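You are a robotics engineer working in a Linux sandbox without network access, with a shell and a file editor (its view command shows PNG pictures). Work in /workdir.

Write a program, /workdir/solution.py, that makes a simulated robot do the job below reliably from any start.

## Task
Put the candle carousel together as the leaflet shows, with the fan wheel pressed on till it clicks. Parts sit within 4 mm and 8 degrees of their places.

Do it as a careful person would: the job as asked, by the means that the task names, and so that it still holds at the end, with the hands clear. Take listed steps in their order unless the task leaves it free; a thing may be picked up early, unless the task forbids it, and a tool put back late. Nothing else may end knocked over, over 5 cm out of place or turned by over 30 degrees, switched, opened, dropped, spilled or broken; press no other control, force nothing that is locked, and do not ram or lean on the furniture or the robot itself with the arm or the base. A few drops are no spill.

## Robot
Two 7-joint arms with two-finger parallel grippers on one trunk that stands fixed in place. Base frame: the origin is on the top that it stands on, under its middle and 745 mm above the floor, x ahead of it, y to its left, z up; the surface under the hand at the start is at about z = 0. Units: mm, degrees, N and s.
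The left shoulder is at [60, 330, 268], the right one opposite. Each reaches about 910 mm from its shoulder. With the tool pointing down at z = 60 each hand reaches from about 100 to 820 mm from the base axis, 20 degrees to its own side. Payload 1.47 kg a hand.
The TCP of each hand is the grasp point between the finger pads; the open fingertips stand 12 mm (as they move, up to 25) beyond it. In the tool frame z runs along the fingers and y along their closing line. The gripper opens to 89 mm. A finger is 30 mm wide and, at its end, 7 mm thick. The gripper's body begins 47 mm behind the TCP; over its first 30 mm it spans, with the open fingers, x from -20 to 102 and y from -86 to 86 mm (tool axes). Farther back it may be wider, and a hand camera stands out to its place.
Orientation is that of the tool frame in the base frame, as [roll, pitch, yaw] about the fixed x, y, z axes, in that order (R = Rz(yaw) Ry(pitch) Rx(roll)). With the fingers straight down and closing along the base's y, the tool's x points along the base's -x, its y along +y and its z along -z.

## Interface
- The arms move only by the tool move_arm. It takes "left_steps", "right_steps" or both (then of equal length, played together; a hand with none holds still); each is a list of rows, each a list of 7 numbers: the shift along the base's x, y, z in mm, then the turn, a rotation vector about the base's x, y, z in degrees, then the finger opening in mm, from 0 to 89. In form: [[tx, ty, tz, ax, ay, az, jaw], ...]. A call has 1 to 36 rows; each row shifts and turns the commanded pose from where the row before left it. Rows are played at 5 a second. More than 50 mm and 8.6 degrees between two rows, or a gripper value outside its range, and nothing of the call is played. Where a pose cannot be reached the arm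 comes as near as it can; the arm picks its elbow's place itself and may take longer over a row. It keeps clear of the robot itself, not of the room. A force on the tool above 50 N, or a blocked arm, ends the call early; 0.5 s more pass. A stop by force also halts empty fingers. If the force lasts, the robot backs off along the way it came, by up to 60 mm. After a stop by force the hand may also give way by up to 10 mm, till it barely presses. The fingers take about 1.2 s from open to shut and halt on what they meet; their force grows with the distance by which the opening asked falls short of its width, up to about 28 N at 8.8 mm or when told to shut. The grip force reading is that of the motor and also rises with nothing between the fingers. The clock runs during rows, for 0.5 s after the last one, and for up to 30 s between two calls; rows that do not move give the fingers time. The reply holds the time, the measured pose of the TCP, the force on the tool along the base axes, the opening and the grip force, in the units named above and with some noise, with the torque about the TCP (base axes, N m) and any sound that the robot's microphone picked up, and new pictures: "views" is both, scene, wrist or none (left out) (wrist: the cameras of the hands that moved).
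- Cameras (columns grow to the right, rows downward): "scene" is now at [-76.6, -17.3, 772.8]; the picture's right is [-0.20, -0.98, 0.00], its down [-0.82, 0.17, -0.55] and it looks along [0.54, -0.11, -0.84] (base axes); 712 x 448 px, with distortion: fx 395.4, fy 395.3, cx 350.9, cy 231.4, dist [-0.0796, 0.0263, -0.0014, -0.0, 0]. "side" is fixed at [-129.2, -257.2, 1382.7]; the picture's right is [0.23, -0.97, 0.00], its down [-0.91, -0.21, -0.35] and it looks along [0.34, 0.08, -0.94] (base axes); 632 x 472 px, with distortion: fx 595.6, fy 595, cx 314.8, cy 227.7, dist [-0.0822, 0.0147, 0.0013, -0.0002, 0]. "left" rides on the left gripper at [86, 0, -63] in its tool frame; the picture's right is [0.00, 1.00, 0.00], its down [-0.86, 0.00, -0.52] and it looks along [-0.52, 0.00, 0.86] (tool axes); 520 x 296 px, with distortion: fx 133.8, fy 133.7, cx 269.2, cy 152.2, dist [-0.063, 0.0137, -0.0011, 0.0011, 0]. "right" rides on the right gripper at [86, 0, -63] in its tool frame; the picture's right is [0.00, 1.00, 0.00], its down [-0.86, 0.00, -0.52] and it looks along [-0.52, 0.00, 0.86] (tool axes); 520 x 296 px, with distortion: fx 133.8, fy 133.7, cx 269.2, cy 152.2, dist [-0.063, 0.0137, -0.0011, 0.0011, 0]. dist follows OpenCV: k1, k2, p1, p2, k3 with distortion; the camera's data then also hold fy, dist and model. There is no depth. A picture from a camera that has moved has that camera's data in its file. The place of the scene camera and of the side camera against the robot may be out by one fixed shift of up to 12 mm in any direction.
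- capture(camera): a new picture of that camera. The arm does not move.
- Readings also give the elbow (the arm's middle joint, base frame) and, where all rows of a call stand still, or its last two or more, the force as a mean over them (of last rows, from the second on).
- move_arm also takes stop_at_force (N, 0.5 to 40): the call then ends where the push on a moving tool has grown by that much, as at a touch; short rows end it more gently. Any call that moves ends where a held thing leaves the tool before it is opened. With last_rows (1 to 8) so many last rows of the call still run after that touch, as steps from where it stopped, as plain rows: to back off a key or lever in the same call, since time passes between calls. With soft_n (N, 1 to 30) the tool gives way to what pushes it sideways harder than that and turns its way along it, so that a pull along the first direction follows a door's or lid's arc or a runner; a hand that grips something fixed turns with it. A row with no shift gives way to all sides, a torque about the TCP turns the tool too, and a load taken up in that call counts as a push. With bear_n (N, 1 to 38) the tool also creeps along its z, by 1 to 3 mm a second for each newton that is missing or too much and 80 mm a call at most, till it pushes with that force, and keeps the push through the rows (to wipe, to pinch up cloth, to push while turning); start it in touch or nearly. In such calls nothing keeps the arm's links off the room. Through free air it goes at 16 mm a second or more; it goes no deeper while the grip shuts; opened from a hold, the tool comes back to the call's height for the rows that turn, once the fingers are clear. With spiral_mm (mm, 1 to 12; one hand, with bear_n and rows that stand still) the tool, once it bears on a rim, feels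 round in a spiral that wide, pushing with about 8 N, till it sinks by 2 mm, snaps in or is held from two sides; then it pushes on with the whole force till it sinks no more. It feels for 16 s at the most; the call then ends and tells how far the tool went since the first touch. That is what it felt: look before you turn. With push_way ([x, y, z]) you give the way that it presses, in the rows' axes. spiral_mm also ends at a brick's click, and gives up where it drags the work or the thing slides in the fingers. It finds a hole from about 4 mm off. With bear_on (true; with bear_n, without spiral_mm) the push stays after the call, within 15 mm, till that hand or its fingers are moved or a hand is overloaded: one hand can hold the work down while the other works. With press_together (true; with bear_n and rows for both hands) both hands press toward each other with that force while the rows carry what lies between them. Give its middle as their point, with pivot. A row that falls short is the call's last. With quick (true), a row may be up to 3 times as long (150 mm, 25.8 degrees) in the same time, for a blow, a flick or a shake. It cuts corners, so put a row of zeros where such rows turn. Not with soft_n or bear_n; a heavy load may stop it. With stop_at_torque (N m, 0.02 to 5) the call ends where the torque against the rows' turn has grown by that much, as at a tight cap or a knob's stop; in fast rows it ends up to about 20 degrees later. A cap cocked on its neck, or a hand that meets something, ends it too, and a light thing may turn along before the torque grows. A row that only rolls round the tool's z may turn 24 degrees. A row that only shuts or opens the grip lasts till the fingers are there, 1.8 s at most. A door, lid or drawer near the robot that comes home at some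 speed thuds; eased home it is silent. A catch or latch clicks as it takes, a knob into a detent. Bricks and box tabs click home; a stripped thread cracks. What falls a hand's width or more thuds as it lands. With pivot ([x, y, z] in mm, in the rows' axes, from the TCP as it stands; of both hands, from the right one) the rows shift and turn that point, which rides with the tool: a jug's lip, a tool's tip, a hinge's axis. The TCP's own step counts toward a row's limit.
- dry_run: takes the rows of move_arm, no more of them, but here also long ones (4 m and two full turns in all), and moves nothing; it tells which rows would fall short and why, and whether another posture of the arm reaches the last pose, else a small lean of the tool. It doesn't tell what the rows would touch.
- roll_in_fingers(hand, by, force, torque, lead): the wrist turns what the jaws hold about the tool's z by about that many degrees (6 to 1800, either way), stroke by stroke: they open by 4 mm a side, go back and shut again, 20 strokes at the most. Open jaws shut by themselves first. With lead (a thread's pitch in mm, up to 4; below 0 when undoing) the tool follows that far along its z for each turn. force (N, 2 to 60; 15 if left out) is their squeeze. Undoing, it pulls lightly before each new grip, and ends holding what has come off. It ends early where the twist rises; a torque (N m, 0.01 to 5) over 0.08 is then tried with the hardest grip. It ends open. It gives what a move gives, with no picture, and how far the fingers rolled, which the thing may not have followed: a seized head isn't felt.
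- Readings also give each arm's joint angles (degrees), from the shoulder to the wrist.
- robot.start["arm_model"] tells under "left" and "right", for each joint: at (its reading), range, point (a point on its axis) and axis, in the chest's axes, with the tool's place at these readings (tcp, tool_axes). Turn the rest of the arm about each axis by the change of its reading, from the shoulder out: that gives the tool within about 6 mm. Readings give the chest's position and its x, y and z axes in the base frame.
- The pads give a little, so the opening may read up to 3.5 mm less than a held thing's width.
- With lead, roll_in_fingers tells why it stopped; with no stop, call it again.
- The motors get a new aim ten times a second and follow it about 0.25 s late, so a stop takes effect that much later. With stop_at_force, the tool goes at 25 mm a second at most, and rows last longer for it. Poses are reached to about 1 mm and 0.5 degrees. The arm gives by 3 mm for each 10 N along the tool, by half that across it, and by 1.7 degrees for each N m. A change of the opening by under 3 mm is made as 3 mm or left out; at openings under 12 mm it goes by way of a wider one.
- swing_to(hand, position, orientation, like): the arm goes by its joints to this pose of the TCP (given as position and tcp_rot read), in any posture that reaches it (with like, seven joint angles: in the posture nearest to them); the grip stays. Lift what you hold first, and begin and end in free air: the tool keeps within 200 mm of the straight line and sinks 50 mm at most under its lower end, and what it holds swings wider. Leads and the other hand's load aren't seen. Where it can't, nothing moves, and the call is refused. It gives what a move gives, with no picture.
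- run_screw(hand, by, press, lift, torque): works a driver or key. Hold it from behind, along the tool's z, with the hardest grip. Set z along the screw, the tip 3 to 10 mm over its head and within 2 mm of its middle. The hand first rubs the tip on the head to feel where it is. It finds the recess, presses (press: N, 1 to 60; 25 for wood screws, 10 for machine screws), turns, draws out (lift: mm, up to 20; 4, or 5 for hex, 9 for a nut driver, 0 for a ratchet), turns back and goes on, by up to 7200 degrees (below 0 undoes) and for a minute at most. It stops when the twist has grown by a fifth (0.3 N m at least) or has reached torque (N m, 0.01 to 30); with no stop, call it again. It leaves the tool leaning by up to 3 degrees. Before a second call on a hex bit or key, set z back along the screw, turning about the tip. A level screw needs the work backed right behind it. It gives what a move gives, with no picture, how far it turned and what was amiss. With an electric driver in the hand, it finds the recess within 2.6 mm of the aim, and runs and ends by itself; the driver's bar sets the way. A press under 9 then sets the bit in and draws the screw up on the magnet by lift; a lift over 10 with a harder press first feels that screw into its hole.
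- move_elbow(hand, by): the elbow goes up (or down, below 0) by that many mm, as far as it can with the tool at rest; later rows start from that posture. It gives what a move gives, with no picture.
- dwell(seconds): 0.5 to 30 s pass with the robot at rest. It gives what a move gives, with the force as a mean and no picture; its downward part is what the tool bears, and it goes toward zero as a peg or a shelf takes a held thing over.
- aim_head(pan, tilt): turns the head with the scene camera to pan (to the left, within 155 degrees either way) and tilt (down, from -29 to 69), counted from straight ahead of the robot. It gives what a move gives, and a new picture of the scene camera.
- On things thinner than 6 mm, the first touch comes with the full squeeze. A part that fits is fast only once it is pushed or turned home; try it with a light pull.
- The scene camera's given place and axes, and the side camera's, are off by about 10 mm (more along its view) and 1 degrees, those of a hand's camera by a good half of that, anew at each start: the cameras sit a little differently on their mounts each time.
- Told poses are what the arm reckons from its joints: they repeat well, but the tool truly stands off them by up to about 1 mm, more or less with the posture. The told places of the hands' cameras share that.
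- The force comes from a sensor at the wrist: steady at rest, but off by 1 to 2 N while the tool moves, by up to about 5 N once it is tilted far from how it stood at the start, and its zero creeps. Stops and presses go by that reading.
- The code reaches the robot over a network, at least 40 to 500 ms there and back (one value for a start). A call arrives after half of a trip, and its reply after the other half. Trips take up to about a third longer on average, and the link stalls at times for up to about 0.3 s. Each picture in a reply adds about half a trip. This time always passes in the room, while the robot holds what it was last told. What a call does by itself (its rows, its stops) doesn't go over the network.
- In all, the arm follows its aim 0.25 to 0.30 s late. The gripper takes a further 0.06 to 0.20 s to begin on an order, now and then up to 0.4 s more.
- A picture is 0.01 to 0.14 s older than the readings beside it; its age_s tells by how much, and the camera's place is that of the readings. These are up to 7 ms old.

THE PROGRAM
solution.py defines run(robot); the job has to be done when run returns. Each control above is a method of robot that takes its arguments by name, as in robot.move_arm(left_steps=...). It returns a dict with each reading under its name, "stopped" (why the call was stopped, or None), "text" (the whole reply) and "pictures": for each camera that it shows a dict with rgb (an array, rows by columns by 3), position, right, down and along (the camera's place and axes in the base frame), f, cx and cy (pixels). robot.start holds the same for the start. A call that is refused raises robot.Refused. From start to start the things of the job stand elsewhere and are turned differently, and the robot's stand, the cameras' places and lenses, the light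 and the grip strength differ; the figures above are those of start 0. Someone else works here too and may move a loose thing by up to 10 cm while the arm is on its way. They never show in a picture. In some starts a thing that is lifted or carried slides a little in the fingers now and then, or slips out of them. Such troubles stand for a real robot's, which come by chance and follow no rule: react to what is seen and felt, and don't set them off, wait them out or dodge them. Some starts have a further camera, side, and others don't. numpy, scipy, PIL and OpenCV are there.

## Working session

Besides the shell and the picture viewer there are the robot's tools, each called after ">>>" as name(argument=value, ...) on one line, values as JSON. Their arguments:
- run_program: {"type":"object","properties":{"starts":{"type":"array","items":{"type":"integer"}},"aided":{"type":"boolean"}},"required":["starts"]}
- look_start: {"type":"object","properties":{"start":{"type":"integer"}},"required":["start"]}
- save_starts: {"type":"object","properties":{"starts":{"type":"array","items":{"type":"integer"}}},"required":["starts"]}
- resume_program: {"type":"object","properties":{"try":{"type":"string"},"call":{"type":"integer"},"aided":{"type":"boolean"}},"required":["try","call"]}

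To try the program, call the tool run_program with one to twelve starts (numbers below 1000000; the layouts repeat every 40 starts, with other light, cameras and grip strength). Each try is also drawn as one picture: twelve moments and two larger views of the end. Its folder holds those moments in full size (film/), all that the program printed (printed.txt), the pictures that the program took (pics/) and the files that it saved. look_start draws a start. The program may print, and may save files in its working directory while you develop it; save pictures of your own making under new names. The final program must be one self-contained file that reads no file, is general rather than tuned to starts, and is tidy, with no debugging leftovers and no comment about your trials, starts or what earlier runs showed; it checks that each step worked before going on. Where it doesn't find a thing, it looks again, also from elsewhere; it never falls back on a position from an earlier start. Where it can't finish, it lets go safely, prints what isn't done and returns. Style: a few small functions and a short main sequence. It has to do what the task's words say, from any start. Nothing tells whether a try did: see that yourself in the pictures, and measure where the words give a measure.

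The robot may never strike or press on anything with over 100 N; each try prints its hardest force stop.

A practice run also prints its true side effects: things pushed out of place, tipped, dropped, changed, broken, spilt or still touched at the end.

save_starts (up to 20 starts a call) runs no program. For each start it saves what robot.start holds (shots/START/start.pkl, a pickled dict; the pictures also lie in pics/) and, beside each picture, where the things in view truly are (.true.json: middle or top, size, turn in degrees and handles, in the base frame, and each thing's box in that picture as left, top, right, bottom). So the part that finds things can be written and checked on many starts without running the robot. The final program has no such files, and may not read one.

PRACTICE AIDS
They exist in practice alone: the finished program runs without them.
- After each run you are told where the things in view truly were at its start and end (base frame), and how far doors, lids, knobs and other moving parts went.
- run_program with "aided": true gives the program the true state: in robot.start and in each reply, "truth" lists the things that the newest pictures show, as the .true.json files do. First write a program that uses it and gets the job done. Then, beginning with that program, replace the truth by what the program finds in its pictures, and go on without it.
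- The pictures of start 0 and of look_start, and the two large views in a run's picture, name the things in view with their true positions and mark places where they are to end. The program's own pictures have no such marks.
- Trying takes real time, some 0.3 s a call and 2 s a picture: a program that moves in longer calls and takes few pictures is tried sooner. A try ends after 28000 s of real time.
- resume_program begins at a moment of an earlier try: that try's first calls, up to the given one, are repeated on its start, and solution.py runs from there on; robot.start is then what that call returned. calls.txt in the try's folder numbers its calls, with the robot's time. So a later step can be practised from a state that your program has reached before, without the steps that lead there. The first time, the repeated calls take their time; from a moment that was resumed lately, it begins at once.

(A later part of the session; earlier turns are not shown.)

```bash
cd /workdir; cat build.sh; wc -l src/*; ls runs | tail -15
```

```text
#!/bin/bash
# ./build.sh         -> development build;  ./build.sh final -> clean build;  ./build.sh RUN CALL -> development build that resumes
cd /workdir/src; cat p?_*.py > ../solution.py
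[ "$1" = final ] || cat x_dev.py >> ../solution.py
[ -n "$2" ] && echo "RESUME=('/workdir/runs/$1/data.pkl',$2)" >> ../solution.py
cd ..; python -c "import solution" && python -m pyflakes solution.py 2>/dev/null | head; wc -l solution.py
   131 src/p0_geometry.py
   185 src/p1_shapes.py
   308 src/p2_vision.py
   178 src/p3_arm.py
   199 src/p4_cell.py
   206 src/p5_grips.py
   225 src/p6_look.py
   319 src/p7_work.py
    29 src/x_collect.py
   104 src/x_dev.py
    21 src/x_ins.py
    67 src/x_phys.py
    62 src/x_phys2.py
    35 src/x_self.py
    18 src/x_self2.py
    17 src/x_swing.py
  2104 total
031_start82
031_start83
032_start83
033_start83
034_start83
035_start113
035_start123
035_start84
035_start86
035_start87
035_start88
035_start89
035_start91
035_start92
035_start93
```

```bash
cd /workdir; cat src/p0_geometry.py src/p1_shapes.py
```

```text
"""Put the candle carousel together.

Every part has a shape model. The hand cameras find it and fit that shape to their
pictures; a grasp is chosen that is free both where the part lies and where it goes.
The part is measured again in the fingers, felt into its hole, and checked by eye.
Units are mm, degrees and N. A pose is a 4 x 4 matrix in the robot's base frame.
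"""
import collections
import functools
import itertools

import cv2
import numpy as np
from scipy.linalg import block_diag
from scipy.spatial import cKDTree
from scipy.spatial.distance import cdist
from scipy.spatial.transform import Rotation

UP, FLAT = np.array([0., 0., 1.]), np.array([1., 1., 0.])
CHANCE = np.random.default_rng(0)


class Trouble(Exception):
    """A step did not work; its part has to be looked for and tried again."""


class NoWay(Trouble):
    """No free way leads a hand to its goal."""


def attempt(action, *arguments):
    """Carry out an action. Returns whether it worked."""
    try:
        action(*arguments)
    except Trouble as trouble:
        print('Trouble:', trouble)
        return False
    return True


# ---------------------------------------------------------------- geometry

def pose(position=(0, 0, 0), rotvec=(0, 0, 0)):
    """One pose, or a stack of them, from positions and rotation vectors in degrees."""
    position, rotvec = np.broadcast_arrays(np.array(position, float), np.array(rotvec, float))
    result = np.zeros(position.shape[:-1] + (4, 4))
    turns = Rotation.from_rotvec(np.radians(rotvec).reshape(-1, 3)).as_matrix()
    result[..., :3, :3] = turns.reshape(position.shape + (3,))
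    result[..., :3, 3] = position
    result[..., 3, 3] = 1
    return result


def turn(axis, degrees):
    return pose(rotvec=np.multiply.outer(degrees, np.eye(3)['xyz'.index(axis)]))


def ring(radius, height, angles):
    return turn('z', angles) @ pose((radius, 0, height))


def shifted(poses, offset):
    result = np.array(poses, float)
    result[..., :3, 3] += offset
    return result


def raised(poses, height):
    return shifted(poses, height * UP)


def backed(tools, distance):
    return shifted(tools, -distance * tools[..., :3, 2])


def nudged(poses, step):
    """Shift poses by step[:3] and turn them about their own origin by step[3:]."""
    result = pose(rotvec=step[..., 3:]) @ poses
    result[..., :3, 3] = poses[..., :3, 3] + step[..., :3]
    return result


def step_between(start, end):
    """The step that nudges start into end."""
    turns = end[..., :3, :3] @ np.swapaxes(start[..., :3, :3], -1, -2)
    rotvec = Rotation.from_matrix(turns.reshape(-1, 3, 3)).as_rotvec(degrees=True)
    return np.concatenate([end[..., :3, 3] - start[..., :3, 3], rotvec.reshape(turns.shape[:-1])], -1)


def apart(first, second):
    return length(first[..., :3, 3] - second[..., :3, 3])


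def likeness(poses, other, distance):
    """1 for the same pose, fading over this distance and some 15 degrees."""
    return np.exp(-(apart(poses, other) / distance) ** 2 - 7 * ((poses - other)[..., :3, :3] ** 2).sum((-1, -2)))


def angle(first, second):
    return np.degrees(np.arccos((first * second).sum(-1).clip(-1, 1)))


def bearing(vectors):
    return np.degrees(np.arctan2(vectors[..., 1], vectors[..., 0]))


def placed(poses, points):
    """Points given in the frame of each pose, in the outer frame."""
    return points @ np.swapaxes(poses[..., :3, :3], -1, -2) + poses[..., None, :3, 3]


def local(poses, points):
    """Points given in the outer frame, in the frame of each pose."""
    return (points - poses[..., None, :3, 3]) @ poses[..., :3, :3]


def length(vectors):
    return np.linalg.norm(vectors, axis=-1)


def unit(vectors):
    return vectors / (length(vectors)[..., None] + 1e-9)


def inverse(poses):
    return np.linalg.inv(poses)


def pointing_down(yaw, tilt=0):
    """Tool orientation: camera toward yaw, fingers tilted toward the camera's side."""
    return turn('z', yaw) @ turn('x', 180) @ turn('y', tilt)


# ---------------------------------------------------------------- shapes
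# A shape is a list of convex pieces; a piece is a colour and a stack of rings of points.

def turned(colour, *profile, at=(0, 0, 0)):
    """A round piece from (height, radius) pairs."""
    angles = np.linspace(0, 2 * np.pi, 20 if max(r for _, r in profile) < 24 else 72, endpoint=False)
    return colour, np.array([np.c_[r * np.cos(angles), r * np.sin(angles), h + 0 * angles] for h, r in profile]) + at


def slab(colour, outline, low, high):
    return colour, np.array([np.c_[outline, np.full(len(outline), z)] for z in (low, high)], float)


def block(colour, x, y, z):
    return slab(colour, [(x[0], y[0]), (x[1], y[0]), (x[1], y[1]), (x[0], y[1])], *z)


def hole(radius, x, y, z):
    return turned('dark', (0, radius), at=(x, y, z))


def posed(where, *pieces):
    return [(colour, placed(where, rings)) for colour, rings in pieces]


def round_about(count, *pieces):
    return [piece for k in range(count) for piece in posed(turn('z', 360 * k / count), *pieces)]


def skin(rings, spacing):
    """Points all over the surface of a piece."""
    ends = rings[[0, -1]].mean(1, keepdims=True) + 0 * rings[:1]
    grid = np.concatenate([ends[:1], rings, ends[1:]])
    grid = np.concatenate([grid, grid[:, :1]], 1)
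    for _ in range(2):
        counts = (length(np.diff(grid, axis=0)).max(1) / spacing).astype(int) + 1
        grid = np.concatenate([np.linspace(a, b, n + 1) for a, b, n in zip(grid, grid[1:], counts)]).swapaxes(0, 1)
    points = grid.reshape(-1, 3)
    return points[np.unique(np.round(points / spacing), axis=0, return_index=True)[1]]


class Shape:
    def __init__(self, pieces, spacing=3.):
        self.spacing = spacing
        self.corners = np.concatenate([rings.reshape(-1, 3) for _, rings in pieces])
        self.ends = np.cumsum([0] + [rings.size // 3 for _, rings in pieces])
        self.heights = np.array([rings[..., 2].mean() for _, rings in pieces])
        self.colours = np.array([list(COLOURS).index(colour) for colour, _ in pieces])
        skins = [skin(rings, spacing) for _, rings in pieces]
        self.skin = np.concatenate(skins)
        self.skin_colours = np.repeat(self.colours, [len(points) for points in skins])
        self.middle = (self.corners.min(0) + self.corners.max(0)) / 2
        self.radius = length(self.corners - self.middle).max()

    def probes(self, count, spread):
        """Points on the shape and points just off it, and the colour that each of them has or lacks."""
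        on = CHANCE.choice(len(self.skin), count)
        around = self.skin[CHANCE.choice(len(self.skin), 99 * count)] + CHANCE.normal(0, spread, (99 * count, 3))
        gap, nearest = cKDTree(self.skin).query(around)
        off = np.flatnonzero((gap > 4) & (gap < 11))[:count]
        return np.array([self.skin[on], around[off]]), self.skin_colours[np.array([on, nearest[off]])]


# Middle and spread of each colour: greenness, blueness and brightness against the table's.
COLOURS = {
    'dark': ((-.05, -.2, -1.7), (.15, .5, .4)),
    'table': ((0, -.1, -.1), (.02, .15, .35)),
    'white': ((-.09, -.1, .1), (.025, .14, .4)),
    'wood': ((-.085, -.6, .1), (.025, .2, .4)),
    'tray': ((-.22, -.72, -.3), (.035, .22, .4)),
    'red': ((-.72, -1.35, -.1), (.2, .45, .4)),
    'green': ((.38, -.15, -.9), (.13, .22, .4)),
    'gold': ((.12, -1.45, -.1), (.1, .4, .45)),
}
TABLE, WHITE, WOOD, GOLD = 1, 2, 3, 7
NEARBY = len(COLOURS)  # Added to a colour's number: that colour within a pixel.
FURNITURE = 'base', 'rack', 'tray', 'leaflet'

BASE_TOP, DISC_TOP = 18., 28.5
POST_RING, CANDLE_RING, FIGURE_RING, VANE_RING = 64., 83., 30.5, 20.


def vane_pieces():
    blade = slab('wood', [(48, -8), (95.5, -18.5), (102, -13.5), (102, 13.5), (95.5, 18.5), (48, 8)], -1, 1)
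    return [block('wood', (-3.6, 3.6), (-2.3, 2.3), (0, 10)), block('wood', (-6, 50), (-5, 5), (10, 22)),
            *posed(pose((0, 0, 16), (30, 0, 0)), blade)]


def wheel_pieces():
    rim = slab('red', [(56, -4.9), (56, 4.9), (63.8, 5.6), (63.8, -5.6)], -4.6, 0)
    socket = block('dark', (VANE_RING - 4.15, VANE_RING + 4.15), (-3.15, 3.15), (0, 0))
    spoke = posed(turn('z', 30), block('red', (29, 57), (-2, 2), (-4.7, -.9)))
    return [turned('red', (-25, 12), (-14.5, 12)), turned('red', (-14.5, 30), (0, 30)), hole(4, 0, 0, 0),
            *round_about(36, rim), *round_about(6, socket, *spoke)]


SHAPES = {
    'leaflet': Shape(posed(pose((0, 0, 5.6), (0, 30.4, 0)), *(block('white', (0, 1), (y, y + 70), (z, z + 78))
                                                              for y in range(-210, 210, 70) for z in range(0, 312, 78))), 8.),
    'stand': Shape([block('white', (5, 200), (-212, 212), (0, 6))], 8.),
    'rack': Shape([block('tray', (-144, 125), (-14, 257), (0, 8.5)), block('tray', (-144, 125), (-14, 12), (8.5, 26.5)),
                   block('tray', (-144, 125), (37.5, 45), (8.5, 26.5)), turned('tray', (8.5, 22), (26, 22), at=(-70, 184, 0))], 5.),
    'tray': Shape([block('tray', (-124.5, 124.5), (-110.5, 110.5), (0, 22))], 5.),
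    'robot': Shape([turned('dark', (0, 70), (130, 70)), turned('dark', (130, 35), (700, 35)),
                    *(turned('white', (0, 65), (200, 65), at=(60, y, 0)) for y in (-330, 330))], 8.),
    'base': Shape([turned('wood', (3, 100), (BASE_TOP, 100)), hole(5, 0, 0, BASE_TOP),
                   *round_about(3, hole(5, POST_RING, 0, BASE_TOP), turned('gold', (.9, 13.3), at=(-CANDLE_RING, 0, BASE_TOP)),
                                hole(7.2, -CANDLE_RING, 0, BASE_TOP + 1))], 5.),
    'turntable': Shape([turned('wood', (0, 3), (1.5, 4.5), (15.5, 4.5)), turned('red', (15.5, 48), (DISC_TOP, 48)),
                        turned('wood', (DISC_TOP, 7), (82, 7), (85, 4)), turned('wood', (85, 4), (159, 4)),
                        *round_about(3, hole(4.1, FIGURE_RING, 0, DISC_TOP))]),
    'fir': Shape([turned('wood', (0, 2.5), (1.5, 4), (8, 4)), turned('tray', (8, 6.5), (14.5, 6.5)),
                  turned('green', (14.5, 13), (31, 8)), turned('green', (31, 10.8), (44, 6)),
                  turned('green', (44, 8), (62, .8))], 2.),
    'snowman': Shape([turned('wood', (0, 2.5), (1.5, 4), (8, 4)),
                      turned('white', (8, 8.5), (12, 11), (19, 12.5), (25, 11), (30, 7)), turned('red', (30, 7.7), (33, 7.7)),
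                      turned('white', (33, 7), (38, 9), (43, 7.5), (46, 4)), turned('dark', (46, 8.8), (47.5, 8.8)),
                      turned('dark', (47.5, 5.8), (56, 5.8))], 2.),
    'bell': Shape([turned('wood', (0, 2.5), (1.5, 4), (8, 4)), turned('gold', (8, 13), (11, 13), (16, 10)),
                   turned('gold', (16, 10), (26, 9), (34, 7.8), (38, 6), (41, 3.3)), turned('wood', (41, 3.3), (49, 3.3))], 2.),
    'post': Shape([turned('wood', (0, 3), (1.5, 4.5), (13.5, 4.5)), turned('wood', (13.5, 9), (25, 9), (28, 6.5)),
                   turned('wood', (28, 6.5), (37, 8.2), (88, 8.2), (96, 6.5)), turned('wood', (96, 6.5), (99, 9), (113.5, 9)),
                   turned('wood', (113.5, 4.5), (125.5, 4.5), (127, 3))]),
    'crown': Shape([turned('green', (-10, 17.5), (0, 17.5)), hole(5.1, 0, 0, 0),
                    *round_about(3, block('green', (0, 76), (-12, 12), (-10, 0)), hole(5.6, POST_RING, 0, 0))]),
    'candle': Shape([turned('red', (0, 5.5), (1.5, 7), (68, 7), (74, 2))]),
    'wheel': Shape(wheel_pieces()),
    'vane': Shape(vane_pieces(), 2.),
    'finial': Shape([turned('gold', (0, 2.3), (1.5, 3.7), (9, 3.7)), turned('gold', (9, 7.8), (13, 7.8), (15, 4.7)),
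                     turned('gold', (15, 4.7), (24, 4.7)),
                     turned('gold', (24, 4), (27, 7), (32, 8.5), (37, 7), (40, 3)), turned('gold', (40, 1.8), (49, 1.8))], 2.),
}

KIT = {'turntable': 1, 'wheel': 1, 'crown': 1, 'candle': 3, 'post': 3, 'vane': 6, 'fir': 1, 'snowman': 1, 'bell': 1, 'finial': 1}

TWINS = 'bell', 'finial'  # These look alike from afar.

# Turns and shifts about a shape's middle that a search may take for the right pose.
LOOKALIKES = {
    'base': turn('z', [0, 30, 60, 90]), 'turntable': turn('z', [0, 30, 60, 90]),
    'leaflet': pose([(x, y, 0) for x in (-30, 0, 30) for y in (-30, 0, 30)]), 'crown': turn('x', [0]), 'tray': turn('x', [0]), 'rack': turn('x', [0]),
    'wheel': np.concatenate([turn('z', [0, 20, 40]), turn('z', [0, 20, 40]) @ turn('x', 180)]),
    'vane': pose((0, 0, 3)) @ np.r_[turn('x', range(0, 360, 45)), turn('x', range(0, 360, 90)) @ turn('z', 180)] @ pose((0, 0, -3)),
}


EYE = np.array([86., 0, -63])  # The hand camera's place in the tool frame.


def tip_reach(jaw):
    """How far the fingertips stand beyond the TCP at this opening."""
    return np.sqrt(61.7 ** 2 - ((jaw - 14) / 2) ** 2) - 37


def hand_boxes(jaw):
    """The gripper as boxes in the tool frame: the spans along x, y and z of each."""
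    tip, gap = tip_reach(jaw), jaw / 2
    finger = [((-15.5, 15.5), (gap, gap + 6.5), (tip - 9, tip)), ((-15.5, 15.5), (gap, gap + 12), (tip - 39, tip - 9)),
              ((-14, 14), (gap, gap + 30), (tip - 50, tip - 39)), ((-14, 14), (0, gap + 48), (tip - 85, tip - 50))]
    body = [((-30, 30), (-55, 55), (-80, -47)), ((-38, 38), (-55, 55), (-150, -80)), ((-58, -30), (-25, 25), (-117, -70)),
            ((30, 110), (-18, 18), (-110, -58)), ((-45, 45), (-45, 45), (-290, -150))]
    return np.array(finger + [(x, (-y[1], -y[0]), z) for x, y, z in finger] + body)


def hand_corners(jaw):
    """The corners of those boxes, eight by eight."""
    return hand_boxes(jaw)[:, [0, 1, 2], np.array(list(itertools.product((0, 1), repeat=3)))].reshape(-1, 3)


@functools.lru_cache(8)
def hand_shape(jaw):
    return Shape([block('dark', *box) for box in hand_boxes(jaw)], 5.)


class Thing:
    def __init__(self, kind, where, sure=1., shape=None):
        self.kind, self.pose, self.sure, self.shape = kind, where, sure, shape or SHAPES[kind]

    def middle(self):
        return placed(self.pose, self.shape.middle[None])[0]

    def points(self):
        return placed(self.pose, self.shape.skin)
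```

```bash
cd /workdir; cat src/p2_vision.py
```

```text
# ---------------------------------------------------------------- pictures

def colour_features(rgb):
    red, green, blue = np.moveaxis(np.log(np.maximum(rgb, 0) + 6), -1, 0)
    return np.stack([green - red - (blue - red) / 3, blue - red, red], -1)


def colour_shares(rgb, table_colour):
    """How much each pixel looks like each colour. Small dim spots are holes, and pale spots amid gold are glints."""
    features = colour_features(rgb) - table_colour
    likely = np.array([(1 + (((features - middle) / spread) ** 2).sum(-1) / 6) ** -4.5 / np.prod(spread)
                       for middle, spread in np.array(list(COLOURS.values()), np.float32)])
    shares = likely / likely.sum(0)
    light = rgb.sum(-1).clip(0) + 10
    around = cv2.morphologyEx(light, cv2.MORPH_CLOSE, cv2.getStructuringElement(cv2.MORPH_ELLIPSE, (17, 17)))
    shares[0] = np.maximum(shares[0], np.clip(2.4 - 3 * light / around, 0, 1))
    glints = np.minimum(2 * cv2.blur(shares[GOLD], (5, 5)), shares[WHITE] + shares[WOOD])
    shares[GOLD] = np.maximum(shares[GOLD], glints * (cv2.blur(shares[WOOD], (15, 15)) < .3))
    return shares


def pick(image, pixels, outside):
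    """The image's values at these pixels."""
    x, y = np.moveaxis(np.round(pixels).astype(int), -1, 0)
    inside = (x >= 0) & (y >= 0) & (x < image.shape[1]) & (y < image.shape[0])
    return np.where(inside, image[y * inside, x * inside], outside)


class Picture:
    """A hand camera's picture, freed of distortion, with each pixel's share of each colour."""

    def __init__(self, data, arm):
        self.arm, self.tool, self.width = arm, arm.tool, arm.width
        self.told = np.eye(4)
        self.told[:3] = np.c_[data['right'], data['down'], data['along'], placed(arm.tool, EYE[None])[0]]
        self.focus = np.array([data['f'], data.get('fy', data['f'])])
        self.centre = np.array([data['cx'], data['cy']])
        self.size = data['rgb'].shape[1::-1]
        lens = np.r_[np.c_[np.diag(self.focus), self.centre], [[0, 0, 1]]]
        maps = cv2.initUndistortRectifyMap(lens, np.array(data.get('dist', np.zeros(5))), None, lens, self.size, cv2.CV_32FC1)
        self.rgb = cv2.remap(np.ascontiguousarray(data['rgb'], np.uint8), *maps, cv2.INTER_CUBIC, borderMode=cv2.BORDER_REPLICATE)
        if arm.table_colour is None:
            arm.table_colour = self.table_colour()
        shares = (255 * colour_shares(cv2.GaussianBlur(np.float32(self.rgb), (0, 0), .5), arm.table_colour)).astype(np.uint8)
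        self.shares = np.array([*shares, *(cv2.dilate(share, np.ones((3, 3))) for share in shares)])

    def table_colour(self):
        """The greenest of the large areas before the robot is the table."""
        pixels, _ = self.project(np.mgrid[100:420:4, -300:300:4, 0:1].reshape(3, -1).T)
        x, y = pixels[pick(self.hand_depths(), pixels, 0) > 1e3].round().astype(int).T
        features = colour_features(cv2.blur(np.float32(self.rgb), (3, 3))[y, x])
        features = features[abs(features[:, 0] - np.percentile(features[:, 0], 80)) < .04]
        return np.percentile(features, [50, 70, 50], axis=0).diagonal().astype(np.float32)

    def camera(self):
        return self.told @ self.arm.mount_error

    def project(self, points):
        """Pixels and depths of points."""
        seen = local(self.camera(), points)
        return seen[..., :2] / np.maximum(seen[..., 2:], 1) * self.focus + self.centre, seen[..., 2]

    def hand_depths(self):
        depths = np.full(self.size[::-1], 1e4, np.float32)
        for pixels, depth in zip(*self.project(placed(self.tool, hand_corners(self.width).reshape(-1, 8, 3)))):
            if depth.min() > 5:
                cv2.fillConvexPoly(depths, cv2.convexHull(pixels.round().astype(np.int32)), 20)
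        return cv2.erode(depths, np.ones((3, 3)))

    def edges(self, pixels, normals, colours, reach):
        """How far out along each normal the likeliest edge of that colour lies, and how clear it is."""
        band = 2 + int(reach / 1.5)
        offsets = np.arange(-2 * reach - band - 1, 2 * reach + band + 1.5) / 2
        x, y = np.moveaxis(pixels[:, None] + offsets[:, None] * normals[:, None], -1, 0).astype(np.float32)
        profile = cv2.remap(np.float32(self.rgb), x, y, cv2.INTER_LINEAR, borderMode=cv2.BORDER_REPLICATE)
        slope = length(np.roll(profile, 1, 1) - np.roll(profile, -1, 1)) / (length(profile).mean(1, keepdims=True) + 40)
        rows = y.clip(0, self.size[1] - 1) + np.float32(colours[:, None] * self.size[1])
        total = cv2.remap(self.shares.reshape(-1, self.size[0]), x, rows, cv2.INTER_LINEAR).cumsum(1) / (255. * band)
        at = np.arange(band + 1, len(offsets) - band - 1)
        inside, outside = total[:, at - 1] - total[:, at - band - 1], total[:, at + band + 1] - total[:, at + 1]
        before, here, after = slope[:, at - 1], slope[:, at], slope[:, at + 1]
        clear = np.tanh(here / .08) * np.sqrt(inside + .01) * (1 - .7 * outside) * (here >= np.maximum(before, after))
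        best = np.arange(len(x)), (clear * here ** .25 / (1 + (offsets[at] / reach) ** 2)).argmax(1)
        fine = (after - before)[best] / np.maximum(2 * here - before - after, 1e-4)[best] / 4
        return offsets[at][best[1]] + fine.clip(-.25, .25), clear[best]


class View:
    """A picture with the depth and colour that the known things give each pixel."""

    def __init__(self, picture, things, table=None):
        self.picture = picture
        nearest = np.full(picture.size[::-1], 8e4, np.float32)
        for thing in things:
            pixels, depth = picture.project(thing.points())
            shown = (depth > 20) & ((pixels > 0) & (pixels < np.array(picture.size) - 1)).all(1)
            codes = np.float32(8 * depth.round() + thing.shape.skin_colours)
            halves = (.8 * thing.shape.spacing * picture.focus[0] / depth + .6).astype(int).clip(1, 8)
            for half in np.unique(halves[shown]):
                layer, these = np.full_like(nearest, 8e4), shown & (halves == half)
                np.minimum.at(layer, tuple(pixels[these].round().astype(int).T[::-1]), codes[these])
                nearest = np.minimum(nearest, cv2.erode(layer, np.ones((2 * half + 1,) * 2)))
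        self.depths = np.minimum(nearest // 8 + 5, picture.hand_depths())
        expected = np.where(nearest < 8e4, nearest % 8, TABLE).astype(int)
        plain = (expected != WHITE) & ((nearest < 8e4) | self.sees(table))
        self.usual = np.where(plain, np.take_along_axis(picture.shares, expected[None], 0)[0].clip(64), np.uint8(255))

    def sees(self, table):
        """Which pixels look at the table."""
        mask = np.full(self.depths.shape, table is None, np.uint8)
        if table is not None:
            pixels, depth = self.picture.project(np.linspace(table, np.roll(table, 1, 0), 60).reshape(-1, 3))
            cv2.fillConvexPoly(mask, cv2.convexHull(pixels[depth > 5].round().astype(np.int32)), 1)
        return mask > 0

    def outline(self, shape, where):
        """Visible points on the shape's colour borders: place, pixel, outward normal and colour."""
        picture = self.picture
        corners = placed(where, shape.corners)
        pixels, depth = picture.project(corners)
        low, high = (limit.reduceat(np.c_[pixels, depth], shape.ends[:-1]) for limit in (np.minimum, np.maximum))
        shown = np.flatnonzero((low[:, 2] > 15) & (low[:, :2] < picture.size).all(1) & (high[:, :2] > 0).all(1))
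        if not len(shown):
            return None
        origin = np.maximum(low[shown, :2].min(0) - 3, 0)
        extent = np.minimum(high[shown, :2].max(0) + 3, picture.size) - origin
        canvas = np.full((3 * extent[::-1] + 2).astype(int), -1, np.int8)
        eye = local(where, picture.camera()[None, :3, 3])[0, 2]
        sides = []
        for piece in shown[np.argsort(-abs(shape.heights[shown] - eye), kind='stable')]:
            drawn = (48 * (pixels[shape.ends[piece]:shape.ends[piece + 1]] - origin)).astype(np.int32)
            hull = cv2.convexHull(drawn, returnPoints=False)[:, 0]
            cv2.fillConvexPoly(canvas, drawn[hull], int(shape.colours[piece]), shift=4)
            hull = hull + shape.ends[piece]
            sides.append(np.c_[hull, np.append(hull[1:], hull[0]), 0 * hull + shape.colours[piece]])
        first, second, colours = np.concatenate(sides).T
        spans = pixels[second] - pixels[first]
        reached = np.append(0, np.cumsum(length(spans)))
        along = np.interp(np.arange(0, reached[-1] - .1, max(1., reached[-1] / 1500)), reached, np.arange(len(reached)))
        side, part = along.astype(int), along[:, None] % 1
        points = corners[first[side]] * (1 - part) + corners[second[side]] * part
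        normals, colours = unit(spans[side, ::-1] * [1, -1]), colours[side]
        pixels, depth = picture.project(points)
        inner, outer = (pick(canvas, 3 * (pixels + way * normals - origin), -2) for way in (-.6, .9))
        keep = (inner == colours) & (outer != colours) & (outer != -2) & (pick(self.depths, pixels, 0) > depth)
        keep &= ((pixels > 3) & (pixels < np.array(picture.size) - 4)).all(1)
        return (points[keep], pixels[keep], normals[keep], colours[keep]) if keep.sum() > 5 else None


def support(views, points, colours):
    """How much better the views agree with things of these colours at these points than with none."""
    logs = np.log(np.arange(25, 281), dtype=np.float32)
    total, weight = 0, 3e-6
    for view in views:
        pixels, depth = view.picture.project(points)
        x, y = (pixels[..., k].round().astype(int).clip(0, view.picture.size[k] - 1) for k in (0, 1))
        seen = (abs(pixels[..., 0] - x) + abs(pixels[..., 1] - y) <= 1) & (depth > 40) & (depth < view.depths[y, x])
        share, usual = view.picture.shares[colours, y, x], view.usual[y, x]
        trust = seen * (1 - np.minimum(share, usual) / 300) / (depth ** 2 + 1)
        total = total + trust * (logs[share] - logs[usual])
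        weight = weight + trust
    return total / weight


FREE, UPRIGHT = np.array([30, 30, 30, 30, 30, 30.]), np.array([30, 30, .01, .01, .01, 30])


def fit(shape, where, views, reaches=(4, 3, 3, 2, 2, 1.5), slack=FREE, axes=np.eye(3), calibrate=False, near=None):
    """Fit a shape's outline to the edges in the views. Returns the pose and how well it fits.

    slack tells how far each shift along the axes, and each turn about them, may stray.
    With calibrate the camera's mount is fitted too. With near, the edges next to that point count most.
    """
    start = where = where @ pose(shape.middle)
    score, arm, frame = 0, views[0].picture.arm, block_diag(axes, axes, np.eye(6))
    for reach in reaches:
        normal = frame * (reach / np.r_[slack, 6, 6, 6, .7, .7, .7]) ** 2 @ frame.T
        pull = normal @ np.r_[step_between(where, start), step_between(arm.mount_error, np.eye(4))]
        merits = []
        for view in views:
            outline = view.outline(shape, where @ pose(-shape.middle))
            if outline is None:
                continue
            points, pixels, normals, colours = outline
            offset, clear = view.picture.edges(pixels, normals, colours, reach)
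            camera = view.picture.camera()
            seen = local(camera, points)
            slope = np.c_[normals, -(normals * seen[:, :2]).sum(1) / seen[:, 2]] * view.picture.focus[0] / seen[:, 2:]
            push = slope @ camera[:3, :3].T
            jacobian = np.c_[push, np.radians(np.cross(points - where[:3, 3], push)),
                             -calibrate * np.c_[slope, np.radians(np.cross(seen, slope))]]
            weight = clear ** 2 / (1 + (offset / (.4 * reach)) ** 2)
            if near is not None:
                spread = 200 + length(points - near) ** 2
                weight *= (spread.min() / spread) ** 2
            normal += jacobian.T @ (jacobian * weight[:, None])
            pull += jacobian.T @ (weight * offset)
            merits.append(clear * np.exp(-offset ** 2 / 1.5))
        if not merits:
            return start @ pose(-shape.middle), 0.
        step = np.linalg.solve(normal, pull)
        where = nudged(where, step[:6])
        if calibrate:
            arm.mount_error = arm.mount_error @ pose(step[6:9], step[9:])
        score = np.concatenate(merits).sum() / (sum(map(len, merits)) + 10)
    return where @ pose(-shape.middle), score


def contrast(views, poses, probes):
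    """How well a shape at these poses is filled with its colours, with little of them around it and none of it under the table."""
    points, colours = placed(poses[:, None], probes[0]), probes[1]
    on, off = np.moveaxis(support(views, points, colours + [[NEARBY], [0]]), 1, 0)
    return (on - .7 * off.clip(-.6) - .7).mean(1) + (points[:, 0, :, 2].min(1) + 3).clip(None, 0) / 10


def guesses(kind, views, low, high, count):
    """Random poses of a thing, standing, lying or anyhow, that put a point of it where its colour is seen."""
    shape = SHAPES[kind]
    main = np.bincount(shape.skin_colours).argmax()
    places = CHANCE.uniform(low, high, (min(int(np.prod(np.subtract(high, low)) / 200), 300000), 3))
    places[:, 2] = low[2] + (places[:, 2] - low[2]) * CHANCE.choice([.15, 1], len(places))
    odds = support(views, places, main + NEARBY) - .2
    best = np.argsort(-odds)[:max(50, (odds > .1).sum())]
    _, cells, crowds = np.unique(places[best] // 25, axis=0, return_inverse=True, return_counts=True)
    odds = odds[best].clip(.01) ** 2 / (crowds[cells] + 5)
    places = places[CHANCE.choice(best, count, p=odds / odds.sum())]
    yaw, roll, spin = CHANCE.uniform(-180, 180, (3, count))
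    roll = np.choose(np.arange(count) % 4, [0, 90 * np.sign(roll), roll, 0])
    poses = turn('z', yaw / 30) if kind in FURNITURE else turn('z', yaw) @ turn('x', roll) @ turn('z', spin * (kind != 'vane'))
    anchors = CHANCE.choice(shape.skin[shape.skin_colours == main], count)
    return shifted(poses, (places - placed(poses, anchors[:, None])[:, 0]) * [1, 1, kind not in FURNITURE])


def rivals(poses, merit):
    """How many better poses there are next to each."""
    return ((cdist(poses[:, :3, 3], poses[:, :3, 3]) < 20) & (merit > merit[:, None])).sum(1)


def search(kind, views, low, high):
    """The likeliest distinct poses of a thing inside a box, best first, found by trial and error."""
    shape, fixed = SHAPES[kind], kind in FURNITURE
    probes = shape.probes(300, (15, 15, 0)) if fixed else shape.probes(60, 8)
    poses = guesses(kind, views, low, high, 100 if fixed else 600)
    merit = contrast(views, poses, probes)
    for size in np.geomspace(.3, .05, 48):
        best = np.argsort(.03 * rivals(poses @ pose(shape.middle), merit) - merit)[:max(50, int(.93 * len(merit)))]
        poses, merit = poses[best], merit[best]
        steps = CHANCE.normal(0, size, (len(poses), 6)) * (CHANCE.random((len(poses), 6)) < .5)
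        steps *= np.repeat([.6 * shape.radius, 40], 3) * ([1, 1, 0, 0, 0, .3] if fixed else 1)
        tried = nudged(poses @ pose(shape.middle), steps) @ pose(-shape.middle)
        gain = contrast(views, tried, probes) - merit
        poses[gain > 0], merit = tried[gain > 0], merit + gain.clip(0)
    order = np.argsort(-merit)
    return poses[order[rivals(poses[order] @ pose(shape.middle), merit[order]) == 0]]


def peg_doubt(kind, views, poses):
    """Only its peg tells which way up a vane is: how clearly the views lack it at these poses."""
    if kind != 'vane':
        return 0
    peg = SHAPES[kind].skin[SHAPES[kind].skin[:, 2] < 5]
    return -.12 * support(views, placed(poses, peg), WOOD).mean(1).clip(None, 0)


def examine(kind, where, views):
    """Fit a thing near this pose, trying its lookalikes. Returns the thing, with how sure it is."""
    shape, fixed = SHAPES[kind], kind in FURNITURE
    views = sorted(views, key=lambda view: length(local(view.picture.camera(), placed(where, shape.middle[None]))[0] * [2, 2, 1]))
    starts = where @ pose(shape.middle) @ LOOKALIKES.get(kind, turn('x', [0, 180])) @ pose(-shape.middle)
    reaches, slack, count = ((14, 9, 6, 4, 3, 2, 1.5), UPRIGHT, 12) if fixed else ((4, 3, 3, 2, 2, 1.5), FREE, 4)
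    poses, scores = map(np.array, zip(*(fit(shape, start, views[:count], reaches, slack) for start in starts)))
    sure = scores + contrast(views, poses, shape.probes(300, (15, 15, 0) if fixed else 8)) / 2
    sure += .06 * (poses[:, 2, 2] > .98) - peg_doubt(kind, views, poses)
    return Thing(kind, poses[sure.argmax()], sure.max())


def overlap(thing, other):
    """The share of a thing's surface that lies where the other thing is."""
    return (cKDTree(other.points()).query(thing.points(), distance_upper_bound=4)[0] < 4).mean()


def find(kinds, pictures, known, table, low, high):
    """As many of the listed things as the pictures show in a box, the surest first."""
    found, kinds = [], list(kinds)
    for needed in (.65, .45, .25):
        views = [View(picture, known + found, table) for picture in pictures if kinds]
        offers = [examine(kind, where, views) for kind in dict.fromkeys(kinds)
                  for where in search(kind, views, low, high)[:kinds.count(kind) + 2]]
        for thing in sorted(offers, key=lambda offer: -offer.sure):
            if thing.sure > needed and thing.kind in kinds and all(overlap(thing, other) < .3 for other in known + found if other.kind in KIT):
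                found.append(thing)
                kinds.remove(thing.kind)
    return found


def find_table(pictures):
    """The corners of the table top."""
    grid = np.moveaxis(np.mgrid[-100:1000:5, -900:900:5, 0:1][..., 0], 0, -1)
    votes = 0
    for picture in pictures:
        pixels, depth = picture.project(grid)
        votes = votes + (pick(picture.shares[TABLE], pixels, 0) > 170) * (depth > 50)
    mask = cv2.morphologyEx(np.uint8(votes > 1), cv2.MORPH_OPEN, np.ones((5, 5)))
    _, labels, sizes, _ = cv2.connectedComponentsWithStats(mask)
    top = grid[mask * (sizes[labels, 4] > 1000) > 0]
    return np.c_[cv2.boxPoints(cv2.minAreaRect(np.float32(top[:, :2]))), np.zeros(4)]
```

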